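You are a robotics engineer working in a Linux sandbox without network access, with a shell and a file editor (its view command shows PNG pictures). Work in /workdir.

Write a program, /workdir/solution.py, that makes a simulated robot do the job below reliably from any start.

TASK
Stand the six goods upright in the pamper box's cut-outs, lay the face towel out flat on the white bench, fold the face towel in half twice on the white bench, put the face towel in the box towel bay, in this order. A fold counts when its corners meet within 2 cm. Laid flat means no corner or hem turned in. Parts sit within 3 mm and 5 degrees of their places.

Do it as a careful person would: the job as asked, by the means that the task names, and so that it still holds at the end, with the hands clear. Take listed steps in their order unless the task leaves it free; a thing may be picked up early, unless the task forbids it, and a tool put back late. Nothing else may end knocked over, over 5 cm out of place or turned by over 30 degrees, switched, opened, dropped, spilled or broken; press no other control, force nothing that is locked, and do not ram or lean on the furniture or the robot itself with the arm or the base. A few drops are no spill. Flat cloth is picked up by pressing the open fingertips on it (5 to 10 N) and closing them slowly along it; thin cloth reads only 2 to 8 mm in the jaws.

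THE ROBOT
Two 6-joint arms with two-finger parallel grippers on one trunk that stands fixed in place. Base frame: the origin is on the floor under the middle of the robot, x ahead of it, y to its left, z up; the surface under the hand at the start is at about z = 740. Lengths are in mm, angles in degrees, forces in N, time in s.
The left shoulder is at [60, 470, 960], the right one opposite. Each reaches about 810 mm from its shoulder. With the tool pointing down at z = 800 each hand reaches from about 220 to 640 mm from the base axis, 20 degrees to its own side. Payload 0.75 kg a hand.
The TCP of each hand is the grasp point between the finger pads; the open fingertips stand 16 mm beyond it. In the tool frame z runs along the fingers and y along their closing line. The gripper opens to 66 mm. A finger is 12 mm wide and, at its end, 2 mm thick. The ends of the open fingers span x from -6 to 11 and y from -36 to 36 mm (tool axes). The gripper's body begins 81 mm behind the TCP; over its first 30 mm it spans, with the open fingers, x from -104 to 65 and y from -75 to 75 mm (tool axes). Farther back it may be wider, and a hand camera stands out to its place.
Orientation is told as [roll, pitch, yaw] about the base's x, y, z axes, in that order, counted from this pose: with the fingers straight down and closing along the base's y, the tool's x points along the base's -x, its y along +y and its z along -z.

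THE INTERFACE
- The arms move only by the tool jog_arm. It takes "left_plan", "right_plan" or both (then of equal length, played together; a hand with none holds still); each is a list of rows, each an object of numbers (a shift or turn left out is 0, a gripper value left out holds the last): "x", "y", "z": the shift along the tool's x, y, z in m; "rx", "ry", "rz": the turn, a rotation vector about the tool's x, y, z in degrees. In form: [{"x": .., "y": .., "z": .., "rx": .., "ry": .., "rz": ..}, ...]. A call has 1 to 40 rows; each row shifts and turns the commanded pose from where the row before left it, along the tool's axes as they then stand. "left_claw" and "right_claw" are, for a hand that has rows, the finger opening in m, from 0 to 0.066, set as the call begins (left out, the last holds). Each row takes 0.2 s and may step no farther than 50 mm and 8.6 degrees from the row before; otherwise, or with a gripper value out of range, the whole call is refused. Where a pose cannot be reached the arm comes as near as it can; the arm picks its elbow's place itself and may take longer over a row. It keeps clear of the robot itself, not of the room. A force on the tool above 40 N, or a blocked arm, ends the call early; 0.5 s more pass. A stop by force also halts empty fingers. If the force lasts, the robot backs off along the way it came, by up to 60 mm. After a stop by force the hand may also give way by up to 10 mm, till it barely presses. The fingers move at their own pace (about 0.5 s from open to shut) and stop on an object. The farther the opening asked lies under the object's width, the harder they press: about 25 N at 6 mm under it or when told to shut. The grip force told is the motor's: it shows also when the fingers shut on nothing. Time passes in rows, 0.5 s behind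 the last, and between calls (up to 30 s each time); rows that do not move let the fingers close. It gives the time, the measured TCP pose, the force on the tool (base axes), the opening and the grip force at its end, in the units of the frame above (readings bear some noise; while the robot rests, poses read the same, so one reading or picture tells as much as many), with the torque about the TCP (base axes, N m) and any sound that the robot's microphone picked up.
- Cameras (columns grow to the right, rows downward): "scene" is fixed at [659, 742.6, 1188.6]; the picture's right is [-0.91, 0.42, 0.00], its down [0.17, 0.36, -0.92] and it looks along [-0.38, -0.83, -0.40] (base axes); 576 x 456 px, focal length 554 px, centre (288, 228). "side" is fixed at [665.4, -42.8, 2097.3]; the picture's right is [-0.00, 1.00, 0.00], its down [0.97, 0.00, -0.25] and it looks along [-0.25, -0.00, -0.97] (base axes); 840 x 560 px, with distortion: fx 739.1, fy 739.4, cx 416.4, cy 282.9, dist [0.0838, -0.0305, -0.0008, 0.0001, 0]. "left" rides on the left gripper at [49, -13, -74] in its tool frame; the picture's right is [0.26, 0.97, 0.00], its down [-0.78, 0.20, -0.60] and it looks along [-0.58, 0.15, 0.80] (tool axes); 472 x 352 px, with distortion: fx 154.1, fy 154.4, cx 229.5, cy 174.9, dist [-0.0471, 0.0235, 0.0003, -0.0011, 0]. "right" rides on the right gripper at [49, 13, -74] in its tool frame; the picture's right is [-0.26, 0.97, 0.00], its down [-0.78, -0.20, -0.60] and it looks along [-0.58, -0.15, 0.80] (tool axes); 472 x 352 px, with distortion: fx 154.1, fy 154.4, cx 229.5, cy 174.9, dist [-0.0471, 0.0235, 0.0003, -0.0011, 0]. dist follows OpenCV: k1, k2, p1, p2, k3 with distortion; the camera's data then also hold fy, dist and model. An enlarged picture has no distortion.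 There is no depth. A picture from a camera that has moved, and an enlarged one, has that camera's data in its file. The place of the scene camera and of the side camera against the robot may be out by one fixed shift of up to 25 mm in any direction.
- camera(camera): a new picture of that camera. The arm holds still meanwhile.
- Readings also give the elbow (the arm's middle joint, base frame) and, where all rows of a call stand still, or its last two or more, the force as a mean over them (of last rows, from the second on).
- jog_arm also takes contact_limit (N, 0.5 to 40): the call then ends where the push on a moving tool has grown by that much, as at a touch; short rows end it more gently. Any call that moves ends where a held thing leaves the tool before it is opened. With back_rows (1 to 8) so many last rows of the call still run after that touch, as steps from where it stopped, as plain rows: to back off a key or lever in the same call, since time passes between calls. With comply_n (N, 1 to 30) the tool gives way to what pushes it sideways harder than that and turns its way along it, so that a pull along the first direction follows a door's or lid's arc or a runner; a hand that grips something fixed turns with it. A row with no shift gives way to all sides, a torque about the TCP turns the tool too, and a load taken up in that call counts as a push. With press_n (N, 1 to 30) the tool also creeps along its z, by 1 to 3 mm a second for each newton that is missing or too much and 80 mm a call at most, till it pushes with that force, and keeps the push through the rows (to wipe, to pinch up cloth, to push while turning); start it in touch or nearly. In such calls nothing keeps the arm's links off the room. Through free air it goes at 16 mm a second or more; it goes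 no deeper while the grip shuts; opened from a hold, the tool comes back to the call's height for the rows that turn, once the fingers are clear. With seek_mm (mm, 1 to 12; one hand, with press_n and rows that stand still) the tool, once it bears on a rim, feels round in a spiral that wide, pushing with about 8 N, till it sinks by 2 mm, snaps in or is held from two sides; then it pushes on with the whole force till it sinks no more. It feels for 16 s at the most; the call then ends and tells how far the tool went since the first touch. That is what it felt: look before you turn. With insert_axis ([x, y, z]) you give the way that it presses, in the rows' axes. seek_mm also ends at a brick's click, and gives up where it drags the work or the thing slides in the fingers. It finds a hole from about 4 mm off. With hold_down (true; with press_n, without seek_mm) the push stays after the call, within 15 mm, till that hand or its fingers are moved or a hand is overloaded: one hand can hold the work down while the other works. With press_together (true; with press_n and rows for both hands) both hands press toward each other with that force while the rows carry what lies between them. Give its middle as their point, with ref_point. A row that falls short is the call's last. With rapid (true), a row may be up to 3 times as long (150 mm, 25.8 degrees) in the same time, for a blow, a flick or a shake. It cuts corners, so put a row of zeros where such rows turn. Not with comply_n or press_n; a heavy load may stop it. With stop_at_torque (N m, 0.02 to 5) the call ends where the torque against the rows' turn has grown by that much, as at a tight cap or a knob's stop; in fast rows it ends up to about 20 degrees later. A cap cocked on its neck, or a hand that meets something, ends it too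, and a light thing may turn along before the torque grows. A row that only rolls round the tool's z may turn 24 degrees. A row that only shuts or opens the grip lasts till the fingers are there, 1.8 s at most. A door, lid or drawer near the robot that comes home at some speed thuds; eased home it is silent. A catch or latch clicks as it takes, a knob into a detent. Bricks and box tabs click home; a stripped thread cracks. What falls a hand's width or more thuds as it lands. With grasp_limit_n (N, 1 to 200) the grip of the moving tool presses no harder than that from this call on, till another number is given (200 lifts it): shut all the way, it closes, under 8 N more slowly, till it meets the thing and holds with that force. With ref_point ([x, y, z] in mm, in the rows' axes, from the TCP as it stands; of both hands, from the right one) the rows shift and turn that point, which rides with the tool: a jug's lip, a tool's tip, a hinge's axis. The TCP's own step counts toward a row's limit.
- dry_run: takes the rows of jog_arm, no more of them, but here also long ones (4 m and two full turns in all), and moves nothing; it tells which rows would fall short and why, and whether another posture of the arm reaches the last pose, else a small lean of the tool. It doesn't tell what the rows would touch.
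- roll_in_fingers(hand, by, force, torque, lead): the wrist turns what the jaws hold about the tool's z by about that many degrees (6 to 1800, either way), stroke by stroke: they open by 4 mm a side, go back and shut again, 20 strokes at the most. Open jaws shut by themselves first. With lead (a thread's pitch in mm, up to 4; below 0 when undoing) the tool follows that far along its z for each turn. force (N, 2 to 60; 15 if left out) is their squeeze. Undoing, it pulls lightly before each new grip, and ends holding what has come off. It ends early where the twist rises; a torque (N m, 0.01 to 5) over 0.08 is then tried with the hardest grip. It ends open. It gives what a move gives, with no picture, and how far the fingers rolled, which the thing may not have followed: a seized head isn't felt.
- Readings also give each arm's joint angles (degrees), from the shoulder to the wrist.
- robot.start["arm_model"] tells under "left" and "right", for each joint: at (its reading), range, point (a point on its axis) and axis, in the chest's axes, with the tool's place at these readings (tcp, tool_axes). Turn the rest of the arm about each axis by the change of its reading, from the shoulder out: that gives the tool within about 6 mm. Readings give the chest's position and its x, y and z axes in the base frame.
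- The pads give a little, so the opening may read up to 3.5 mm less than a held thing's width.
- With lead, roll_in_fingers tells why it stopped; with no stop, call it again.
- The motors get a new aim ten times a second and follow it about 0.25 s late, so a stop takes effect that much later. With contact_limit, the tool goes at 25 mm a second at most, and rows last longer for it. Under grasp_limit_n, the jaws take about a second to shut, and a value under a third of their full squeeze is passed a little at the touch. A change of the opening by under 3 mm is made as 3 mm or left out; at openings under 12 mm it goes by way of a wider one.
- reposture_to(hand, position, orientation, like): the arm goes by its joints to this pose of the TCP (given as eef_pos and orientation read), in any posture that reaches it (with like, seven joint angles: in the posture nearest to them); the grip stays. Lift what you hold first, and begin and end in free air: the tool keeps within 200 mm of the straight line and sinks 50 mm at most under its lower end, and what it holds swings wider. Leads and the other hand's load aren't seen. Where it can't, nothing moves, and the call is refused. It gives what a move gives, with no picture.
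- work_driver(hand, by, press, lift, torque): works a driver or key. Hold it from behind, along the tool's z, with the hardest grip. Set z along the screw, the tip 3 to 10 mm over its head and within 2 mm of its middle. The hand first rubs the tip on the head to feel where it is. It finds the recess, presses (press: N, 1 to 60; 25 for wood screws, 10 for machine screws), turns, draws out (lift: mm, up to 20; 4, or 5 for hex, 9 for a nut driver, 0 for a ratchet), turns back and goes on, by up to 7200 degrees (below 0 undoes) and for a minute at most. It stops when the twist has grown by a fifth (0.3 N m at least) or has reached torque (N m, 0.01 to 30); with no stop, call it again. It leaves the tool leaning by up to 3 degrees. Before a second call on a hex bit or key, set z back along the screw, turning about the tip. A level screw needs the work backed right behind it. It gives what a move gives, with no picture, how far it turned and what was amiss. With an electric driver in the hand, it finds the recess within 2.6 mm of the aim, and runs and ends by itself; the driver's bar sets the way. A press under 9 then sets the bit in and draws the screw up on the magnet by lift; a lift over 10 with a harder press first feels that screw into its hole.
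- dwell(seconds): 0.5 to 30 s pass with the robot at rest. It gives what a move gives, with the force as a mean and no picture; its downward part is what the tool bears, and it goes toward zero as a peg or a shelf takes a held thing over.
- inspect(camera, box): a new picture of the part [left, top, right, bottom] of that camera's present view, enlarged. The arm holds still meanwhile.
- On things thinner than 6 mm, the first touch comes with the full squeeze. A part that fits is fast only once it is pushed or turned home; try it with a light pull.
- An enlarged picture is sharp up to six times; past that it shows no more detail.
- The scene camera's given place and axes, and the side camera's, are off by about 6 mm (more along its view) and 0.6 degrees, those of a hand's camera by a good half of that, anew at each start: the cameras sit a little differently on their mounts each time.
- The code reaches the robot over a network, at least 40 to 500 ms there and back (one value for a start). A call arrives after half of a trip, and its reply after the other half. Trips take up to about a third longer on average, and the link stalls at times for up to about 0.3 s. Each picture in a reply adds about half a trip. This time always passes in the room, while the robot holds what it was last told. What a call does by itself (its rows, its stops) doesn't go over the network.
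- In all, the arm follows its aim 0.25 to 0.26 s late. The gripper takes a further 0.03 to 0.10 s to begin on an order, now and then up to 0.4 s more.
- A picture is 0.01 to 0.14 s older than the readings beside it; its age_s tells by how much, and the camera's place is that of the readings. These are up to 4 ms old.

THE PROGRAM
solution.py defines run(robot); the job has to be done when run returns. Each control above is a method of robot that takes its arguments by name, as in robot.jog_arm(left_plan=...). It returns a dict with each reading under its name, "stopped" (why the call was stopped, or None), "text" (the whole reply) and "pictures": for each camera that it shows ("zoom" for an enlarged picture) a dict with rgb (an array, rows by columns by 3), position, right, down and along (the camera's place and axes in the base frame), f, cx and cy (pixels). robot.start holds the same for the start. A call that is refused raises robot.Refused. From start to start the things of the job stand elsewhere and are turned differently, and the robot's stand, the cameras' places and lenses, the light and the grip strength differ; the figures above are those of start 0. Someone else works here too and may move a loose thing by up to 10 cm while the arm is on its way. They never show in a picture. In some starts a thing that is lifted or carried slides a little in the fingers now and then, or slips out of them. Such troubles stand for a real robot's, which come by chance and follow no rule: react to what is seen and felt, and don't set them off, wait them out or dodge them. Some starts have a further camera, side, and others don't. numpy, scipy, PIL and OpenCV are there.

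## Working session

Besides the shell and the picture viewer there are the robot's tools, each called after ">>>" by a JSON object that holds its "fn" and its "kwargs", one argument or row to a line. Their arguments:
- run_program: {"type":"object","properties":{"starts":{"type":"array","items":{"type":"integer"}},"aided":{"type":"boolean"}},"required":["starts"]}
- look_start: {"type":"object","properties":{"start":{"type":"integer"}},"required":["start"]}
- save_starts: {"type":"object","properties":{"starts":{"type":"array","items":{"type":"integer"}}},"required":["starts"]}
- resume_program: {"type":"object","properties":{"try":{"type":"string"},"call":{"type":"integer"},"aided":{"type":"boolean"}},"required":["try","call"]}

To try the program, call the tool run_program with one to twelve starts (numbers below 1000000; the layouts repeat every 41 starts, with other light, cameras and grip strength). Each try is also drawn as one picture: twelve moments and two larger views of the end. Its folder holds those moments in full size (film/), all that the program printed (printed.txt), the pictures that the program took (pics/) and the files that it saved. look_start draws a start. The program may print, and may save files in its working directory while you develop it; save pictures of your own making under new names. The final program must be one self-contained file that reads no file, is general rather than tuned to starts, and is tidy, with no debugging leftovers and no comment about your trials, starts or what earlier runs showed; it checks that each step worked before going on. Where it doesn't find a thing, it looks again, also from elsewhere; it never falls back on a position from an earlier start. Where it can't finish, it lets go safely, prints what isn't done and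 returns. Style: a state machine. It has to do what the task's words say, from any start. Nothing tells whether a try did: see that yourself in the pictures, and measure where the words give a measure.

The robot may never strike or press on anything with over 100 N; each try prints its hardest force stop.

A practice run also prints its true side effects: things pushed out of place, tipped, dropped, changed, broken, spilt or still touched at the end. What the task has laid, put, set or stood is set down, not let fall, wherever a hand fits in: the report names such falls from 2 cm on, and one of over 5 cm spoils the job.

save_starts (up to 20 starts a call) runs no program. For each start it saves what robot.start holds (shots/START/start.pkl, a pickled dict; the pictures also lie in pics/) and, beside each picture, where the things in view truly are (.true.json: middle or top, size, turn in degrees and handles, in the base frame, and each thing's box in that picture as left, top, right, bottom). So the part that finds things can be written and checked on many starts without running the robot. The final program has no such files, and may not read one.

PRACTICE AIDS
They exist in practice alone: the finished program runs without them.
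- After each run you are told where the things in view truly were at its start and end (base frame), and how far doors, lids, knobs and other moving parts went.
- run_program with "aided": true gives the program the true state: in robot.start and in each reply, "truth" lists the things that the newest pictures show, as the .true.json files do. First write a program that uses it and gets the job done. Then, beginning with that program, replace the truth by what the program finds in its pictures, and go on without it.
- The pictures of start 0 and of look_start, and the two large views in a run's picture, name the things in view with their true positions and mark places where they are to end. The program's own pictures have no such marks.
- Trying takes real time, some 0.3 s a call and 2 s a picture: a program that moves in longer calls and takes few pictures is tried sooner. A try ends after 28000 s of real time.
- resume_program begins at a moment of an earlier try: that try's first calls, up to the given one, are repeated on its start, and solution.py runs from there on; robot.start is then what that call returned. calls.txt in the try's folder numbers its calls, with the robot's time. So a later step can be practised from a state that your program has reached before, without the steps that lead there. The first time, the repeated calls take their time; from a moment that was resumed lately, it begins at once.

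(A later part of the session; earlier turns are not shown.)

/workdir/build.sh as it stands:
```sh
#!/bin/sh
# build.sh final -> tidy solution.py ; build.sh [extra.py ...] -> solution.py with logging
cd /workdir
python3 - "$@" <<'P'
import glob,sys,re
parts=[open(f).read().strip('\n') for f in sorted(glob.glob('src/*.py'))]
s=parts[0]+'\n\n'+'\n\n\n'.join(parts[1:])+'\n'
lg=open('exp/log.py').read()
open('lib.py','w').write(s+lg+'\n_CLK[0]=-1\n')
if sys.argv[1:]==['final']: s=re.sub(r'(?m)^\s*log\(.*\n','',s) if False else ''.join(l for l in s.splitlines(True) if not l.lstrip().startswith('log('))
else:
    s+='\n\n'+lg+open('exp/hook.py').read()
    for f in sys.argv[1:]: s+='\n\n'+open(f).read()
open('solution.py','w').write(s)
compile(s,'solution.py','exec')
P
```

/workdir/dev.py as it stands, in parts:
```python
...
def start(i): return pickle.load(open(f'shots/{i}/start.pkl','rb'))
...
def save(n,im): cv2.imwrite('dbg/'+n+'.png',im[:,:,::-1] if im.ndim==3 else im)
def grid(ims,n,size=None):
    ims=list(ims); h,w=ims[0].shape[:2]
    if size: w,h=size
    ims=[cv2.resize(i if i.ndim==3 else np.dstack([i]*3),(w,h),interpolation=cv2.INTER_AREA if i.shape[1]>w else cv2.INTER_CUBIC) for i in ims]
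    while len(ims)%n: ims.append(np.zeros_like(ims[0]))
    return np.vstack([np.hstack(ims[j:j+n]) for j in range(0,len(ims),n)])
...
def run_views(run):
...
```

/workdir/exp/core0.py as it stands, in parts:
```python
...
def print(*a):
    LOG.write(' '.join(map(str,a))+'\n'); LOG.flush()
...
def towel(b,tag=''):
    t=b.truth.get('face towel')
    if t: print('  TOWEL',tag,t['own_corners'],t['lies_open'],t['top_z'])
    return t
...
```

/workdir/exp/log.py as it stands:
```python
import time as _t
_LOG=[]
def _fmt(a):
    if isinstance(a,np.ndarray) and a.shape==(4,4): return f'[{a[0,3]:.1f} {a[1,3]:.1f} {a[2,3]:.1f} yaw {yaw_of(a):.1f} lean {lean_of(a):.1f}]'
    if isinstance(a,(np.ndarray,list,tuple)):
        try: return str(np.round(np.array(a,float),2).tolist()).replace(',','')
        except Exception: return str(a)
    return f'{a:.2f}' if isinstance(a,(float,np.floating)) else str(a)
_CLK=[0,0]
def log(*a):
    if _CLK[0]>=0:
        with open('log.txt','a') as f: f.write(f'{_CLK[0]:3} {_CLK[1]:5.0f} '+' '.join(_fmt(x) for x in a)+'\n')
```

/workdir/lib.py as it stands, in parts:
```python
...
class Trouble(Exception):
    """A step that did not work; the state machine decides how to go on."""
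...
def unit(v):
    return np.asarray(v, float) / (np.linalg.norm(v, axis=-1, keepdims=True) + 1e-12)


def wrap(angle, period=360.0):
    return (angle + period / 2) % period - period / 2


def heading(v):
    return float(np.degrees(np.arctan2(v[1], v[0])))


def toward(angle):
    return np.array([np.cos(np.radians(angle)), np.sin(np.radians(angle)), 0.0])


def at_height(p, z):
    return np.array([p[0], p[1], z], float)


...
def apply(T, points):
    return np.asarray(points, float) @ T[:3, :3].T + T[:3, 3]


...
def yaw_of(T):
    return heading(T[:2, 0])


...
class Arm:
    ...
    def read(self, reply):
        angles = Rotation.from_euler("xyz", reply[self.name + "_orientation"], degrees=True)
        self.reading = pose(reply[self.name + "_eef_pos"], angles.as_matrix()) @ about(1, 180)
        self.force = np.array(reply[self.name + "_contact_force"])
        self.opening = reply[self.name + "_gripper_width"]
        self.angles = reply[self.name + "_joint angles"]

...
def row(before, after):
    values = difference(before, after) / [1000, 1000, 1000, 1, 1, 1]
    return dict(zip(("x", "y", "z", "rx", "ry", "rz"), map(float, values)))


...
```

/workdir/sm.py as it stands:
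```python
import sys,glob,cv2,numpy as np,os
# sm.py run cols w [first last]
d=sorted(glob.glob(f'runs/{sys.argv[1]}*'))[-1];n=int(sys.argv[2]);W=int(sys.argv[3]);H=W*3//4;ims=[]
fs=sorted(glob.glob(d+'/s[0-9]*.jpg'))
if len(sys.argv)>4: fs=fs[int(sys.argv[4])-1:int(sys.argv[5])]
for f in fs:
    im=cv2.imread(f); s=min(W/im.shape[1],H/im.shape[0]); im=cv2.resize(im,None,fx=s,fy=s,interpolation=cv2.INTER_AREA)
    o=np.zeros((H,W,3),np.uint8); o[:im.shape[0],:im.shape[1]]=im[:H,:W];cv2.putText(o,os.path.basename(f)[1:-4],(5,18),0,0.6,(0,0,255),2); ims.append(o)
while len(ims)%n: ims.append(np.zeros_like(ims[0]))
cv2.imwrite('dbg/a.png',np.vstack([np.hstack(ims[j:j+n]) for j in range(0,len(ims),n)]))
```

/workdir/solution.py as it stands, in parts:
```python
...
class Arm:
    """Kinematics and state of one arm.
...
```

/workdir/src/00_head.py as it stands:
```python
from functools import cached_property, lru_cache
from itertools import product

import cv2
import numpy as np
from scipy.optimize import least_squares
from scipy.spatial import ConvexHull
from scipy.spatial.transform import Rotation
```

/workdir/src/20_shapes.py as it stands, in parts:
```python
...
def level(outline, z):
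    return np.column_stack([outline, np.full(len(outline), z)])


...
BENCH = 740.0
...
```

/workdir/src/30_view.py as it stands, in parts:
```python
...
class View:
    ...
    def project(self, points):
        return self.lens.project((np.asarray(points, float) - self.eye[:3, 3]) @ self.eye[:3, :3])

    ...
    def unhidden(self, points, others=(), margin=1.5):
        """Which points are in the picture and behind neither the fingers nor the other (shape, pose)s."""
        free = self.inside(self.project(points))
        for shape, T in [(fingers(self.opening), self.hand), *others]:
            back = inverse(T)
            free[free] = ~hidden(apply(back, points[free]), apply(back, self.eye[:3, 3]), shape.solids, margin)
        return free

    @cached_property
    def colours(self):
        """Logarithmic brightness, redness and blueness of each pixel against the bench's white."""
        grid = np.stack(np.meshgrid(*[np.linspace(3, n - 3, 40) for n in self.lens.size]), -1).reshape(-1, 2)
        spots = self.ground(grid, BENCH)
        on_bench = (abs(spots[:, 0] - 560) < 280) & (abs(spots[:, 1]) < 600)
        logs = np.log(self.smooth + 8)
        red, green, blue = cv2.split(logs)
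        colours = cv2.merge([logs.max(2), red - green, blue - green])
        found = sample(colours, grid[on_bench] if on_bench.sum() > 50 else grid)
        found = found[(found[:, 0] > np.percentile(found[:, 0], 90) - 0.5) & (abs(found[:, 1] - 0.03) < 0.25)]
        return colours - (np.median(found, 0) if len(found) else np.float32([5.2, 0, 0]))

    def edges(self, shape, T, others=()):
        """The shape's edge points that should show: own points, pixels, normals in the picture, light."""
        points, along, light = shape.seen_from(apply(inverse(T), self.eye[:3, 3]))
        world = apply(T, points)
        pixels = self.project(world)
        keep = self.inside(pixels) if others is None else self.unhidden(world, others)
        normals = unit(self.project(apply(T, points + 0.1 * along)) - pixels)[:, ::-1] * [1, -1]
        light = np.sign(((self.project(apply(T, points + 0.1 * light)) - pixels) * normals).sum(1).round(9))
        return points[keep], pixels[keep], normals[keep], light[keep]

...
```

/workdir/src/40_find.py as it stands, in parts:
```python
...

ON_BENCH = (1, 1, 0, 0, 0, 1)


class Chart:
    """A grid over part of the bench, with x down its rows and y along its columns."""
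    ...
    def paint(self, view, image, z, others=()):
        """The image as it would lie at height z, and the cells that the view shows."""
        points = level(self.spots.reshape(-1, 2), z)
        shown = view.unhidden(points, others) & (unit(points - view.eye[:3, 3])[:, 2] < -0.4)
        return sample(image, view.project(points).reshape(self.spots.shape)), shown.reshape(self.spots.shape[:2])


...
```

View /workdir/dbg/a.png

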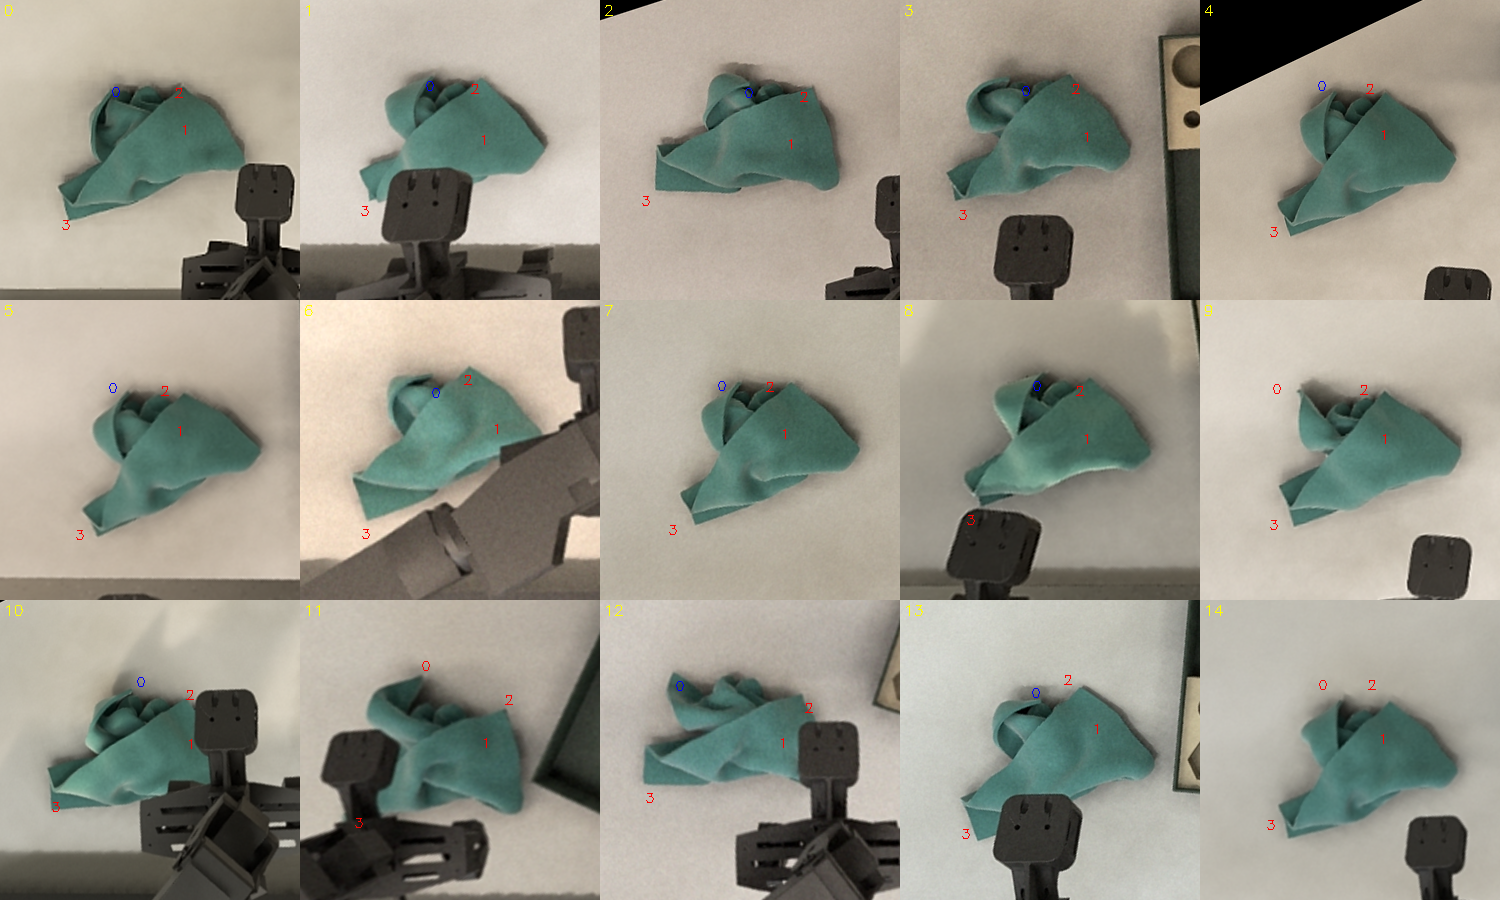

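```bash
cd /workdir && for r in 022 023 024 025; do echo "## $r"; sed -n '/^def run(robot)/,$p' runs/${r}_start10/solution.py | tail -22 | cut -c1-220; done; python3 - <<'P'
import dev,numpy as np,lib
ims=[]
for r in ('022','023','024','025','034','036','038'):
    try: V=dev.run_views(r)
    except Exception as e: print(r,e);continue
    print(r,[(k,v.arm.name,v.rgb.shape) for k,v in V.items()])
    ims+=[v.rgb for v in V.values()]
dev.save('a',dev.grid(ims[:12],4,(400,300)))
J=lib.Arm('left',dev.start(10));print(J.limits,J.upper,J.fore,J.hand)
P
```

```text
## 022
def run(robot):
    job,rig=begin(robot,'021_start10',176);arm=rig.left
    c=np.array([340,355,740.])
    pts=c+[[x,y,10] for x in(-110,110) for y in(-110,110)]
    for h,aside,tilt in ((950,0,0),(880,90,25),(880,-90,25),(860,20,40)):
        rig.travel({arm:job.view_of(arm,c,h,aside,tilt)},900);v=rig.look(arm,pts)
    job.rest(arm);snap(rig,'heap',('scene','side'),c,130);log(TRUTH.get('towel'))
## 023
def run(robot):
    job,rig=begin(robot,'021_start10',176);L,R=rig.arms;gauge(job,399,-409,80)
    rig.look(L);c=corners(job)
    p=apply(job.G,[310,290,752])
    pinch(rig,{L:hand_at(p,-60,0)},50)
    rig.shift(L,[70,-330,12],20);snap(rig,'dragged',('side',))
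    rig.grip({L:50});rig.shift(L,UP*150);job.rest(L);snap(rig,'free',('scene','side'))
    save_state(job,'dragged')
## 024
def run(robot):
    job,rig=begin(robot,'023_start10',190);L,R=rig.arms
    rig.look(L);c=corners(job)
    pinch(rig,{L:hand_at(at_height(c[3]+22*toward(-50),742),-50,0),R:hand_at(at_height(c[2]+22*toward(175),742),175,0)},36)
    rig.move({a:[shifted(a.goal,UP*120)] for a in rig.arms},15);snap(rig,'lift')
    rig.move({L:[hand_at([450,100,1080],-45,15)],R:[hand_at([450,-100,1080],45,15)]},20);snap(rig,'hang',at=(450,0,920))
    for y in(115,125,132,139,146):
        rig.move({L:[hand_at([450,y,1080],-45,15)],R:[hand_at([450,-y,1080],45,15)]},5)
        log(y,apply(L.now,TIP)-apply(R.now,TIP),L.force,R.force,L.opening,R.opening)
    snap(rig,'taut',at=(450,0,920));save_state(job,'taut')
    y=132
    way=[(590,1060,30),(585,990,30),(470,850,20),(330,765,5),(315,748,0)]
    for i,(x,z,t) in enumerate(way):
        rig.move({a:[hand_at([x,y*a.side,z],-45*a.side,t)] for a in rig.arms},20)
        if i in(1,2,4): snap(rig,f'lay{i}')
    rig.grip({L:36,R:36});rig.move({a:[shifted(a.goal,UP*100)] for a in rig.arms},15);job.rest();snap(rig,'free',('scene','side'))
    save_state(job,'laid')
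## 025
def run(robot):
    job,rig=begin(robot,'023_start10',190);L,R=rig.arms
    rig.look(L);c=corners(job)
    pinch(rig,{L:hand_at(at_height(c[3]+22*toward(-50),742),-50,0),R:hand_at(at_height(c[2]+22*toward(175),742),175,0)},36)
    rig.move({a:[shifted(a.goal,UP*120)] for a in rig.arms},15);snap(rig,'lift')
    rig.move({L:[hand_at([450,100,1080],-45,15)],R:[hand_at([450,-100,1080],45,15)]},20);snap(rig,'hang',at=(450,0,920))
    for y in(115,125,132,139,146):
        rig.move({L:[hand_at([450,y,1080],-45,15)],R:[hand_at([450,-y,1080],45,15)]},5)
        log(y,apply(L.now,TIP)-apply(R.now,TIP),L.force,R.force,L.opening,R.opening)
    snap(rig,'taut',at=(450,0,920));save_state(job,'taut')
    y=132
    way=[(590,1060,30),(585,990,30),(470,850,20),(330,765,5),(315,748,0)]
    for i,(x,z,t) in enumerate(way):
        rig.move({a:[hand_at([x,y*a.side,z],-45*a.side,t)] for a in rig.arms},20)
        if i in(1,2,4): snap(rig,f'lay{i}')
    rig.grip({L:36,R:36});rig.move({a:[shifted(a.goal,UP*100)] for a in rig.arms},15);job.rest();snap(rig,'free',('scene','side'))
    save_state(job,'laid')
022 [(178, 'left', (351, 472, 3)), (180, 'left', (351, 472, 3)), (183, 'left', (351, 472, 3)), (185, 'left', (351, 472, 3))]
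023 [(177, 'left', (352, 472, 3))]
024 [(191, 'left', (352, 472, 3))]
025 [(191, 'left', (352, 472, 3))]
034 [(221, 'left', (352, 472, 3))]
036 [(239, 'left', (352, 472, 3)), (250, 'left', (352, 472, 3))]
038 [(250, 'left', (352, 472, 3)), (255, 'left', (352, 472, 3))]
[[-175.          175.        ]
 [ -92.85455605   81.14544395]
 [  -9.1722458   166.8277542 ]
 [-175.          175.        ]
 [-105.0623044   125.9376956 ]
 [-175.          175.        ]] 305.87881587321476 299.9668481682601 199.82324689585045
```

View /workdir/dbg/a.png

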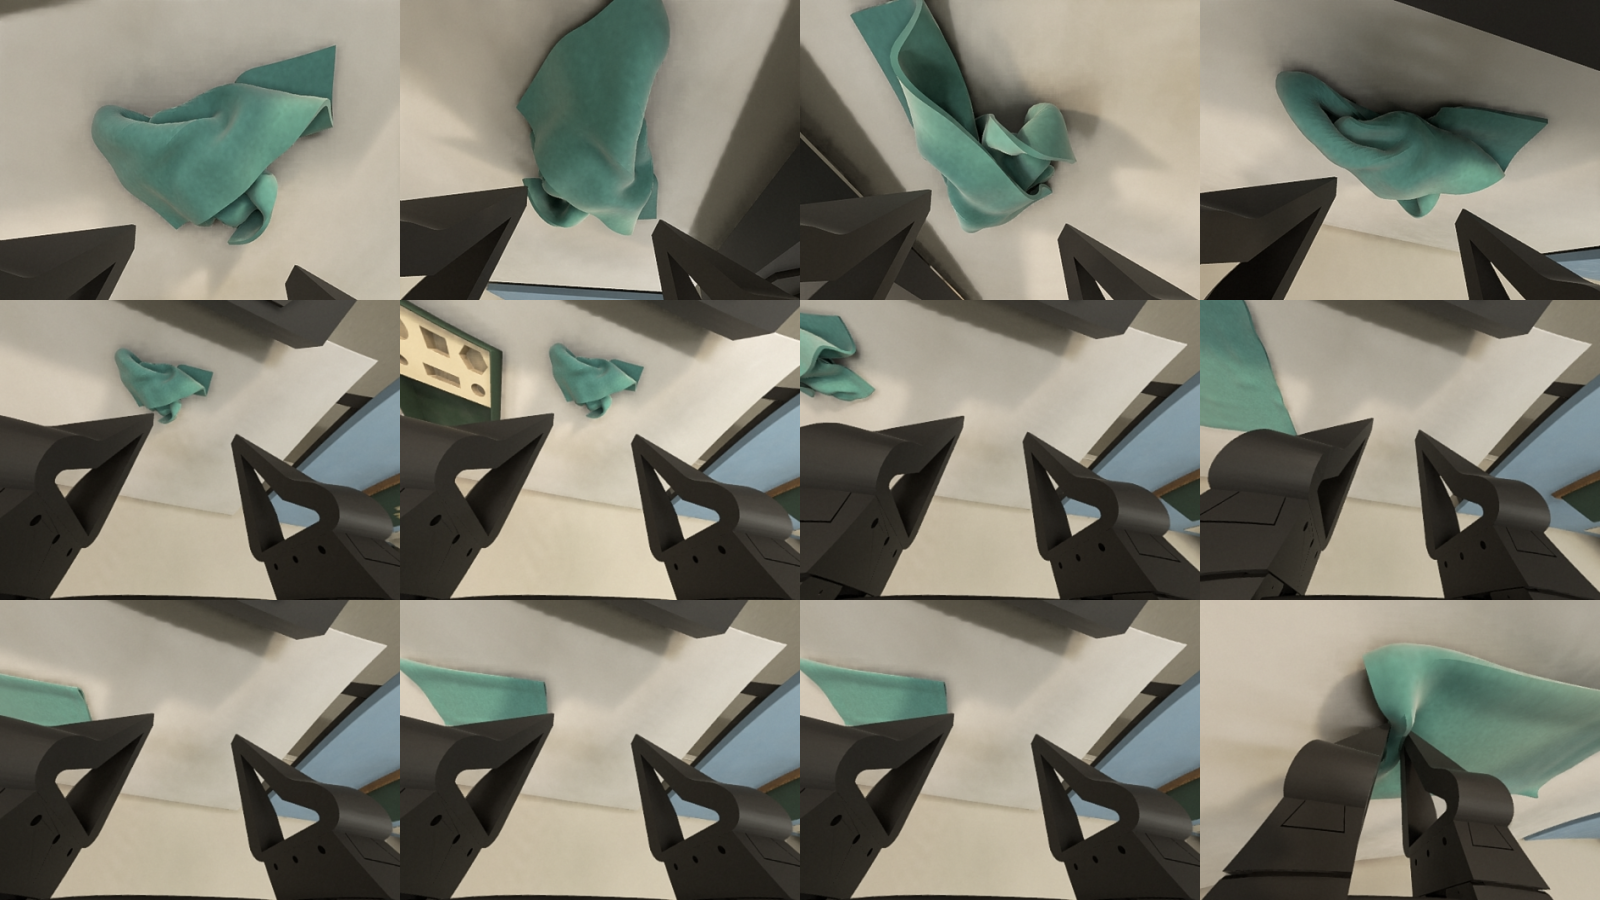

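```bash
cd /workdir && cat runs/023_start10/log.txt | cut -c1-200; head -8 runs/025_start10/log.txt | cut -c1-200; cat runs/034_start10/log.txt | cut -c1-200; sed -n '/^def run(robot)/,$p' runs/036_start10/solution.py | head -12; python3 sm.py 034 3 520; cp dbg/a.png dbg/b.png; python3 sm.py 025 4 390; python3 -c "
import cv2,numpy as np
a=cv2.imread('dbg/a.png');b=cv2.imread('dbg/b.png');cv2.imwrite('dbg/a.png',np.vstack([a,b]))"
```

```text
180   280 down left [-0.36 0.25 -0.96] [-0.9 0.5 12.4]
181   283 pinched [9.4]
184   287 TRUE dragged [[396.0 138.0 743.0] [389.0 -25.0 742.0] [450.0 -19.0 743.0] [274.0 118.0 743.0]] 0.26 794.00
190   296 TRUE free [[396.0 140.0 743.0] [393.0 -22.0 743.0] [460.0 -15.0 743.0] [274.0 118.0 743.0]] 0.29 795.00
194   308 down left [5.31 5.72 1.01] [-3.6 14.2 18.9]
194   308 down right [6.76 -7.15 -0.04] [-10.5 -20.0 12.0]
195   315 pinched [6.0 7.6]
198   317 TRUE lift [[421.0 154.0 743.0] [394.0 -22.0 743.0] [463.0 -26.0 866.0] [279.0 103.0 851.0]] 0.26 872.00
200   324 TRUE hang [[432.0 142.0 848.0] [477.0 -131.0 830.0] [432.0 -112.0 1088.0] [434.0 91.0 1063.0]] 0.15 1097.00
201   326 115 [1.06 217.95 -2.61] [12.8 -12.4 7.7] [14.2 14.7 8.7] 2.70 3.90
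202   327 125 [1.19 234.8 -2.03] [12.4 -12.7 7.2] [14.5 13.7 9.3] 2.70 3.90
203   328 132 [2.36 245.1 -1.44] [12.9 -13.3 6.5] [13.5 14.3 7.5] 2.70 3.90
221   348 [[532.52 168.03 743.0] [569.89 -127.8 743.0] [279.99 -151.15 743.0] [248.68 132.71 743.0]]
224   358 down left [-0.87 -1.3 0.9] [-0.6 2.4 13.0]
224   358 down right [-1.64 0.3 0.73] [-1.2 -0.6 10.7]
225   360 pinched [3.8 3.4]
227   360 TRUE pinch [[526.0 166.0 743.0] [554.0 -130.0 743.0] [286.0 -141.0 742.0] [260.0 124.0 747.0]] 0.99 760.00
229   364 TRUE half [[526.0 166.0 743.0] [554.0 -130.0 743.0] [411.0 -124.0 825.0] [381.0 137.0 829.0]] 0.62 842.00
231   366 TRUE over [[526.0 166.0 743.0] [550.0 -131.0 744.0] [543.0 -110.0 758.0] [507.0 149.0 760.0]] 0.50 775.00
231   366 [18.72 15.67] [[0.03 0.25 14.67] [-0.02 3.25 16.51]]
233   369 TRUE open [[527.0 166.0 743.0] [552.0 -130.0 743.0] [569.0 -122.0 756.0] [530.0 162.0 763.0]] 0.52 763.00
238   375 TRUE free [[527.0 166.0 743.0] [552.0 -130.0 743.0] [569.0 -122.0 756.0] [530.0 162.0 763.0]] 0.52 763.00
def run(robot):
    job,rig=begin(robot,'034_start10',238);L,R=rig.arms
    rig.look(L);c=corners(job);log(c)
    T=hand_at([430,128,748],-70,0)
    down(rig,{L:T},66,.4);log(apply(L.now,TIP),L.force)
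    rig.move({L:[shifted(T,[-60,170,0])]},15,press=.4);log(apply(L.now,TIP),L.force)
    free(job,'drag',at=(400,180,760));save_state(job,'drag')
    rig.look(L);c=corners(job);log(c)
    u=unit(at_height(c[0]-c[1],0));v=np.cross(UP,u);f=heading(u)-90
    a=at_height(c[1]+75*v+10*u,745);b=at_height(c[0]+75*v-30*u,772)
    pinch(rig,{L:leaned(a,f,0,heading(u),10)},56,.4);snap(rig,'pinch',size=100,at=a)
    def at(s): return leaned(a+(b-a)*(1-np.cos(np.pi*s))/2+UP*80*np.sin(np.pi*s),f,0,heading(u),10-60*s)
```

View /workdir/dbg/a.png

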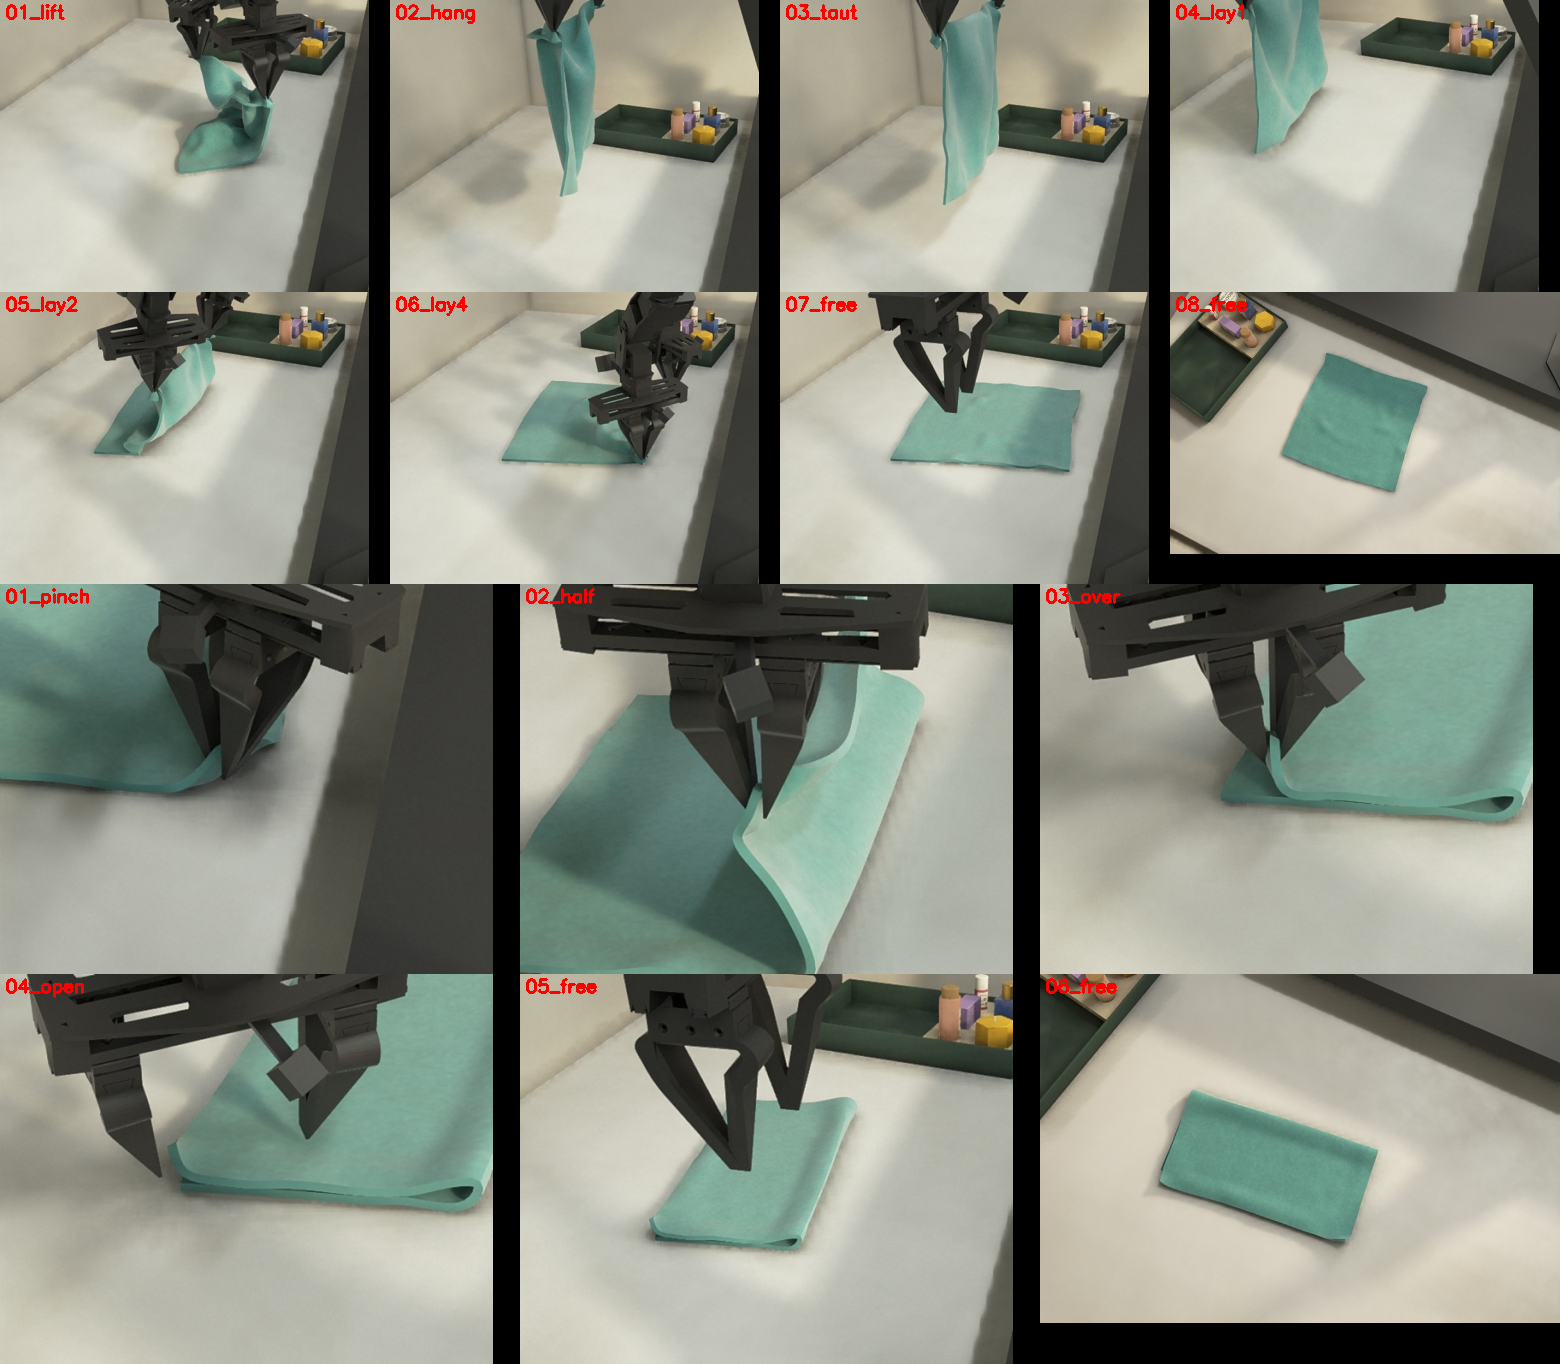

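```bash
cd /workdir && cat > src/45_cloth.py <<'P'
# ------------------------------------------------------------------ finding the towel

SIDE, LAYER = 297.0, 6.0


class Tip:
    """A sharp point of the towel's outline, with the heading that leads from it into the cloth."""

    def __init__(self, place, inward, merit):
        self.place, self.inward, self.merit = at_height(place, BENCH), inward, merit

    def moved(self, T):
        return Tip(apply(T, self.place), self.inward + yaw_of(T), self.merit)


class Outline:
    """The towel's outline at height z round a place, as far as all the views agree on it.

    Its points run anticlockwise, 1 mm apart; `sure` tells which of them are edges of the cloth
    rather than of the views.
    """

    def __init__(self, views, place, reach, z=BENCH + 3):
        chart = Chart(place[:2] - reach, place[:2] + reach, max(0.5, reach / 200))
        seen, bare = np.zeros((2, *chart.spots.shape[:2]), bool)
        for view in views:
            teal, shown = chart.paint(view, view.teal, z)
            seen |= shown
            bare |= shown & (teal < 0)
        loops = cv2.findContours((seen & ~bare).astype(np.uint8), cv2.RETR_EXTERNAL, cv2.CHAIN_APPROX_NONE)[0]
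        loop = max(loops, key=cv2.contourArea, default=np.zeros((1, 1, 2), np.int32))
        self.area = cv2.contourArea(loop) * chart.cell ** 2
        if self.area < 400:
            raise Trouble("the towel is not to be seen")
        cells = loop[:, 0, ::-1]
        sure = cv2.dilate(bare.astype(np.uint8), np.ones((3, 3)))[cells[:, 0], cells[:, 1]]
        points = gaussian_filter1d(chart.low + chart.cell * cells, 1.5, axis=0, mode="wrap")
        along = np.concatenate([[0], np.linalg.norm(np.diff(points, axis=0), axis=1).cumsum()])
        steps = np.arange(0, along[-1], 1.0)
        self.points = np.transpose([np.interp(steps, along, values) for values in (*points.T, np.full(len(along), BENCH))])
        self.sure = np.interp(steps, along, sure) > 0.5
        moments = cv2.moments(self.points[:, :2].astype(np.float32))
        self.middle = np.array([moments["m10"], moments["m01"], BENCH * moments["m00"]]) / moments["m00"]

    def tips(self):
        """The places where two straight edges meet sharply at about a right angle."""
        def at(step):
            return np.roll(self.points, -step, 0)

        ahead, behind = unit(at(16) - at(4)), unit(at(-16) - at(-4))
        sine = np.cross(ahead, behind)[:, 2]
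        angle = np.degrees(np.arctan2(sine, (ahead * behind).sum(1)))
        meet = at(4) + ahead * (np.cross(at(-4) - at(4), behind)[:, 2] / np.maximum(sine, 0.1))[:, None]
        blunt = np.linalg.norm(meet - self.points, axis=1)
        bent = abs(np.cross(ahead, at(10) - at(4))[:, 2]) + abs(np.cross(behind, at(-10) - at(-4))[:, 2])
        merit = np.exp(-((angle - 90) / 35) ** 2 - (blunt / 4) ** 2 - (bent / 2) ** 2)
        merit *= minimum_filter1d(self.sure, 25, mode="wrap")
        peaks = np.flatnonzero((merit > 0.1) & (merit == maximum_filter1d(merit, 25, mode="wrap")))
        return [Tip(meet[k], heading(ahead[k] + behind[k]), merit[k]) for k in peaks]

    def line(self, a, b, band):
        """The straight edge that runs within a band from a to b, as a point and a direction."""
        point, way, length = (a + b) / 2, unit(b - a), np.linalg.norm(b - a)
        points = self.points[self.sure & (abs((self.points - point) @ way) < length / 2)]
        for width in (band, max(band / 2, 2), max(band / 4, 2)):
            points = points[abs(np.cross(way, points - point)[:, 2]) < width]
            if len(points) < 0.3 * length:
                raise Trouble("an edge of the towel is not straight")
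            x, y, *point = cv2.fitLine(points[:, :2].astype(np.float32), cv2.DIST_HUBER, 1, 0.01, 0.01)[:, 0]
            point, way = at_height(point, BENCH), np.array([x, y, 0.0]) * np.sign(x * way[0] + y * way[1])
        return point, way

    def corners(self):
        """Where its four sides meet, anticlockwise from the near right one."""
        box = level(cv2.boxPoints(cv2.minAreaRect(self.points[:, :2].astype(np.float32))), BENCH)
        box = sorted(box, key=lambda corner: wrap(heading(corner - box.mean(0))))
        sides = [self.line(0.92 * a + 0.08 * b, 0.08 * a + 0.92 * b, 30) for a, b in zip(box, np.roll(box, -1, 0))]
        return np.array([crossing(sides[k - 1], sides[k]) for k in range(4)])


def crossing(one, other):
    (p, u), (q, v) = one, other
    return p + u * np.cross(q - p, v)[2] / np.cross(u, v)[2]


def find_tips(views, place):
    """The tips that lie on the bench: those that different views put at the same place."""
    found = [tip for view in views for tip in Outline([view], place, 260).tips()]
    tips = []
    for tip in sorted(found, key=lambda tip: -tip.merit):
        same = [other for other in found if np.linalg.norm(other.place - tip.place) < 7]
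        if all(np.linalg.norm(other.place - tip.place) > 12 for other in tips):
            inward = heading(sum(other.merit * toward(other.inward) for other in same))
            tips.append(Tip(tip.place, inward, sum(other.merit for other in same) / len(views)))
    return tips
P
python3 - <<'P'
import re
s=open('src/30_view.py').read()
s=s.replace('''    def edges(self, shape, T, others=()):''','''    @cached_property
    def teal(self):
        """Positive where a pixel has the towel's colour."""
        _, red, blue = cv2.split(self.colours)
        return np.minimum(-0.3 - red, 0.28 - abs(blue + 0.05))

    def edges(self, shape, T, others=()):''',1)
open('src/30_view.py','w').write(s)
s=open('src/00_head.py').read()
s=s.replace('from scipy.optimize','from scipy.ndimage import gaussian_filter1d, maximum_filter1d, minimum_filter1d\nfrom scipy.optimize')
open('src/00_head.py','w').write(s)
s=open('src/40_find.py').read()
s=s.replace('ON_BENCH = (1, 1, 0, 0, 0, 1)\n\n','')
open('src/40_find.py','w').write(s)
P
grep -n "def level" -A4 src/20_shapes.py; ./build.sh; cat > c0.py <<'P'
import dev,numpy as np,lib,cv2
V=list(dev.run_views('022').values());c=np.array([340,355,740.]);ims=[]
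for v in V:
    o=lib.Outline([v],c,260);im=v.rgb.copy()
    for p,s in zip(v.project(o.points+[0,0,3]),o.sure): cv2.circle(im,tuple(map(int,p)),0,(255,0,0) if s else (0,0,255),-1)
    for t in o.tips():
        p=v.project(t.place+[0,0,3]);cv2.putText(im,f'{t.merit:.2f}',tuple(map(int,p)),0,.5,(255,255,0),1)
    ims.append(im)
    print(np.percentile(v.colours[v.teal>0.05],[2,50,98],axis=0).round(2).tolist())
for t in lib.find_tips(V,c): print(t.place.round(1),round(t.inward),round(t.merit,2))
print(V[0].towel['own_corners'])
dev.save('a',dev.grid(ims,4,(400,300)))
P
python3 c0.py
```

```text
13:def level(outline, z):
14-    return np.column_stack([outline, np.full(len(outline), z)])
15-
16-
17-def hull(points):
[[-0.93, -0.47, -0.05], [-0.41, -0.42, -0.01], [-0.12, -0.36, 0.02]]
[[-0.85, -0.47, -0.05], [-0.52, -0.42, -0.02], [-0.21, -0.35, 0.02]]
[[-1.44, -0.52, -0.07], [-0.52, -0.42, -0.02], [-0.21, -0.35, 0.03]]
[[-1.56, -0.47, -0.07], [-0.71, -0.41, -0.01], [-0.16, -0.35, 0.01]]
[266.7 465.3 740. ] -39 0.37
[397.2 336.8 740. ] 166 0.25
[403.  461.3 740. ] -170 0.13
[406.1 352.  740. ] 137 0.12
[358.9 272.9 740. ] 157 0.12
[406.5 403.6 740. ] -154 0.1
[302.1 456.4 740. ] -63 0.09
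[298.1 443.6 740. ] -76 0.08
[317.5 468.9 740. ] -118 0.08
[435.6 382.1 740. ] -149 0.08
[412.7 376.6 740. ] 136 0.07
[345.2 482.5 740. ] -66 0.07
[312.4 385.5 740. ] 7 0.06
[369.2 420.7 740. ] -79 0.05
[402.9 286.5 740. ] 153 0.05
[393.3 398.  740. ] -97 0.05
[335.4 277.2 740. ] 101 0.08
[279.8 275.2 740. ] -4 0.09
[291.4 353.3 740. ] 12 0.04
[277.7 383.5 740. ] 43 0.04
[300.1 415.2 740. ] 92 0.04
[270.3 373.3 740. ] -18 0.04
[286.8 261.6 740. ] 37 0.07
[299.3 307.4 740. ] 54 0.03
[364.1 295.  740. ] 146 0.03
[271.9 397.2 740. ] -1 0.03
[299.6 391.6 740. ] -176 0.03
[[415.0, 362.0, 768.0], [341.0, 301.0, 743.0], [400.0, 303.0, 743.0], [265.0, 464.0, 743.0]]
```

View /workdir/dbg/a.png

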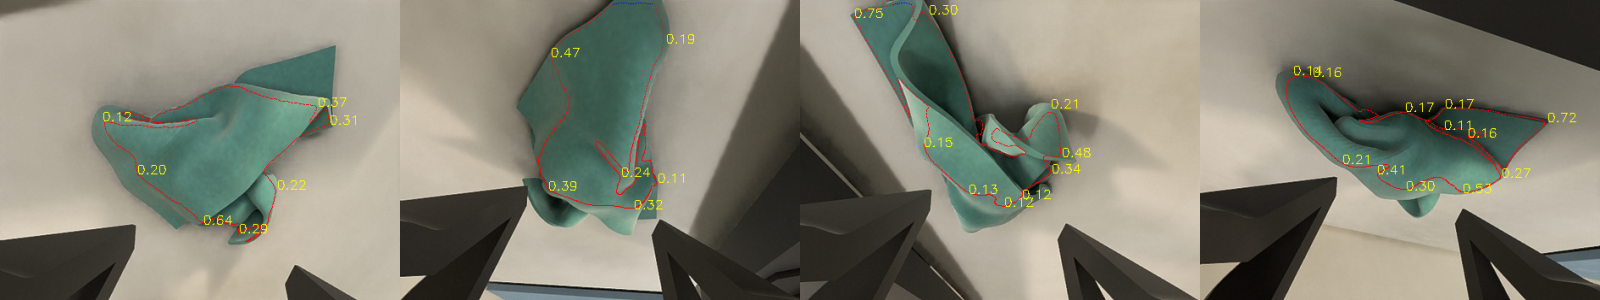

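```bash
cd /workdir && cat > c1.py <<'P'
import dev,numpy as np,lib,cv2
V=list(dev.run_views('022').values())[:2]+[dev.run_views('023')[177],dev.run_views('038')[255]];ims=[]
for v in V:
    ims.append(np.clip(128+v.colours[...,1]*200,0,255).astype(np.uint8))
for v in V:
    ims.append(np.clip(128+v.colours[...,2]*200,0,255).astype(np.uint8))
v=V[0]
for p in ((370,80),(180,230),(250,180),(420,150),(200,80)): print(p,v.rgb[p[1],p[0]],v.colours[p[1],p[0]].round(2))
dev.save('a',dev.grid(ims,4,(400,300)))
P
python3 c1.py
```

```text
(370, 80) [ 68 108  99] [-0.52 -0.46  0.01]
(180, 230) [ 88 110  96] [-0.5  -0.25 -0.04]
(250, 180) [ 87 132 119] [-0.33 -0.43 -0.01]
(420, 150) [176 171 157] [-0.07 -0.01  0.01]
(200, 80) [163 157 145] [-0.14 -0.01  0.01]
```

View /workdir/dbg/a.png

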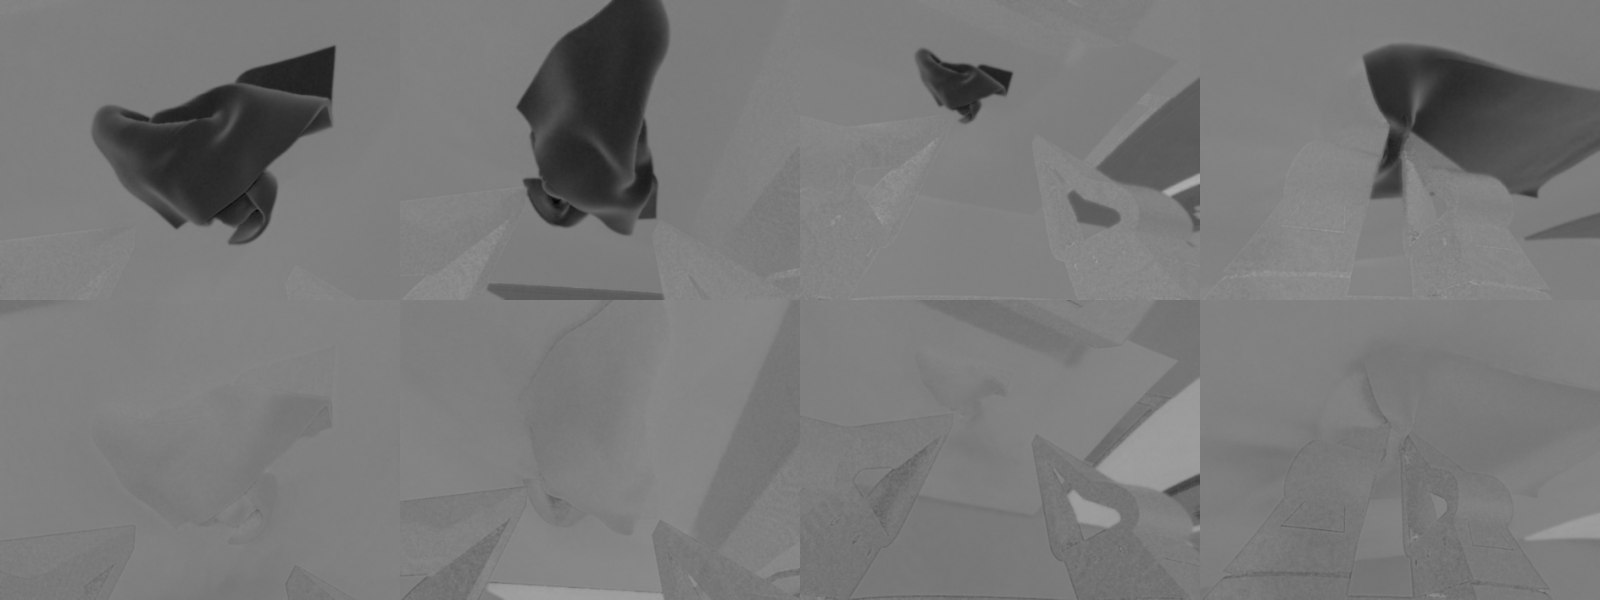

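```bash
cd /workdir && sed -i 's/return np.minimum(-0.3 - red, 0.28 - abs(blue + 0.05))/return np.minimum(-0.14 - red, 0.13 - abs(blue - 0.02))/' src/30_view.py && ./build.sh && python3 c0.py | head -14; python3 - <<'P'
import dev,numpy as np,lib,cv2
ims=[cv2.imread('dbg/a.png')[:,:,::-1]];row=[]
for r in ('021_start12','021_start4','021_start19','021_start32'):
    V=dev.run_views(r);v=V[max(V)];im=v.rgb.copy();im[v.teal>0]=(255,0,0);row.append(im)
    m=(v.colours[...,1]<-0.1)&(v.colours[...,0]<-0.6)
    print(r,np.percentile(v.colours[m],[5,50,95],axis=0).round(2).tolist())
dev.save('a',np.vstack([ims[0],dev.grid(row,4,(400,300))]))
P
```

```text
[[-0.87, -0.47, -0.05], [-0.43, -0.4, -0.01], [-0.1, -0.21, 0.02]]
[[-0.77, -0.46, -0.05], [-0.52, -0.4, -0.02], [-0.07, -0.22, 0.03]]
[[-1.34, -0.49, -0.06], [-0.48, -0.38, -0.02], [-0.07, -0.21, 0.03]]
[[-1.49, -0.47, -0.05], [-0.69, -0.39, -0.01], [-0.16, -0.21, 0.01]]
[264.1 466.7 740. ] -41 0.55
[319.5 471.  740. ] -125 0.2
[399.2 304.4 740. ] 168 0.55
[416.9 348.1 740. ] 145 0.14
[378.  400.3 740. ] -59 0.11
[300.7 509.8 740. ] -53 0.07
[396.6 399.9 740. ] -121 0.07
[276.4 219.7 740. ] 73 0.07
[428.7 482.2 740. ] -129 0.06
[299.5 244.4 740. ] 85 0.06
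021_start12 [[-1.87, -0.2, -0.15], [-1.16, -0.16, -0.11], [-0.94, -0.11, -0.07]]
021_start4 [[-1.8, -0.16, -0.16], [-0.81, -0.12, -0.05], [-0.71, -0.1, -0.03]]
021_start19 [[-1.31, -0.17, -0.21], [-0.86, -0.14, -0.06], [-0.77, -0.11, -0.02]]
021_start32 [[-1.74, -0.15, -0.14], [-0.86, -0.12, -0.05], [-0.78, -0.1, -0.03]]
```

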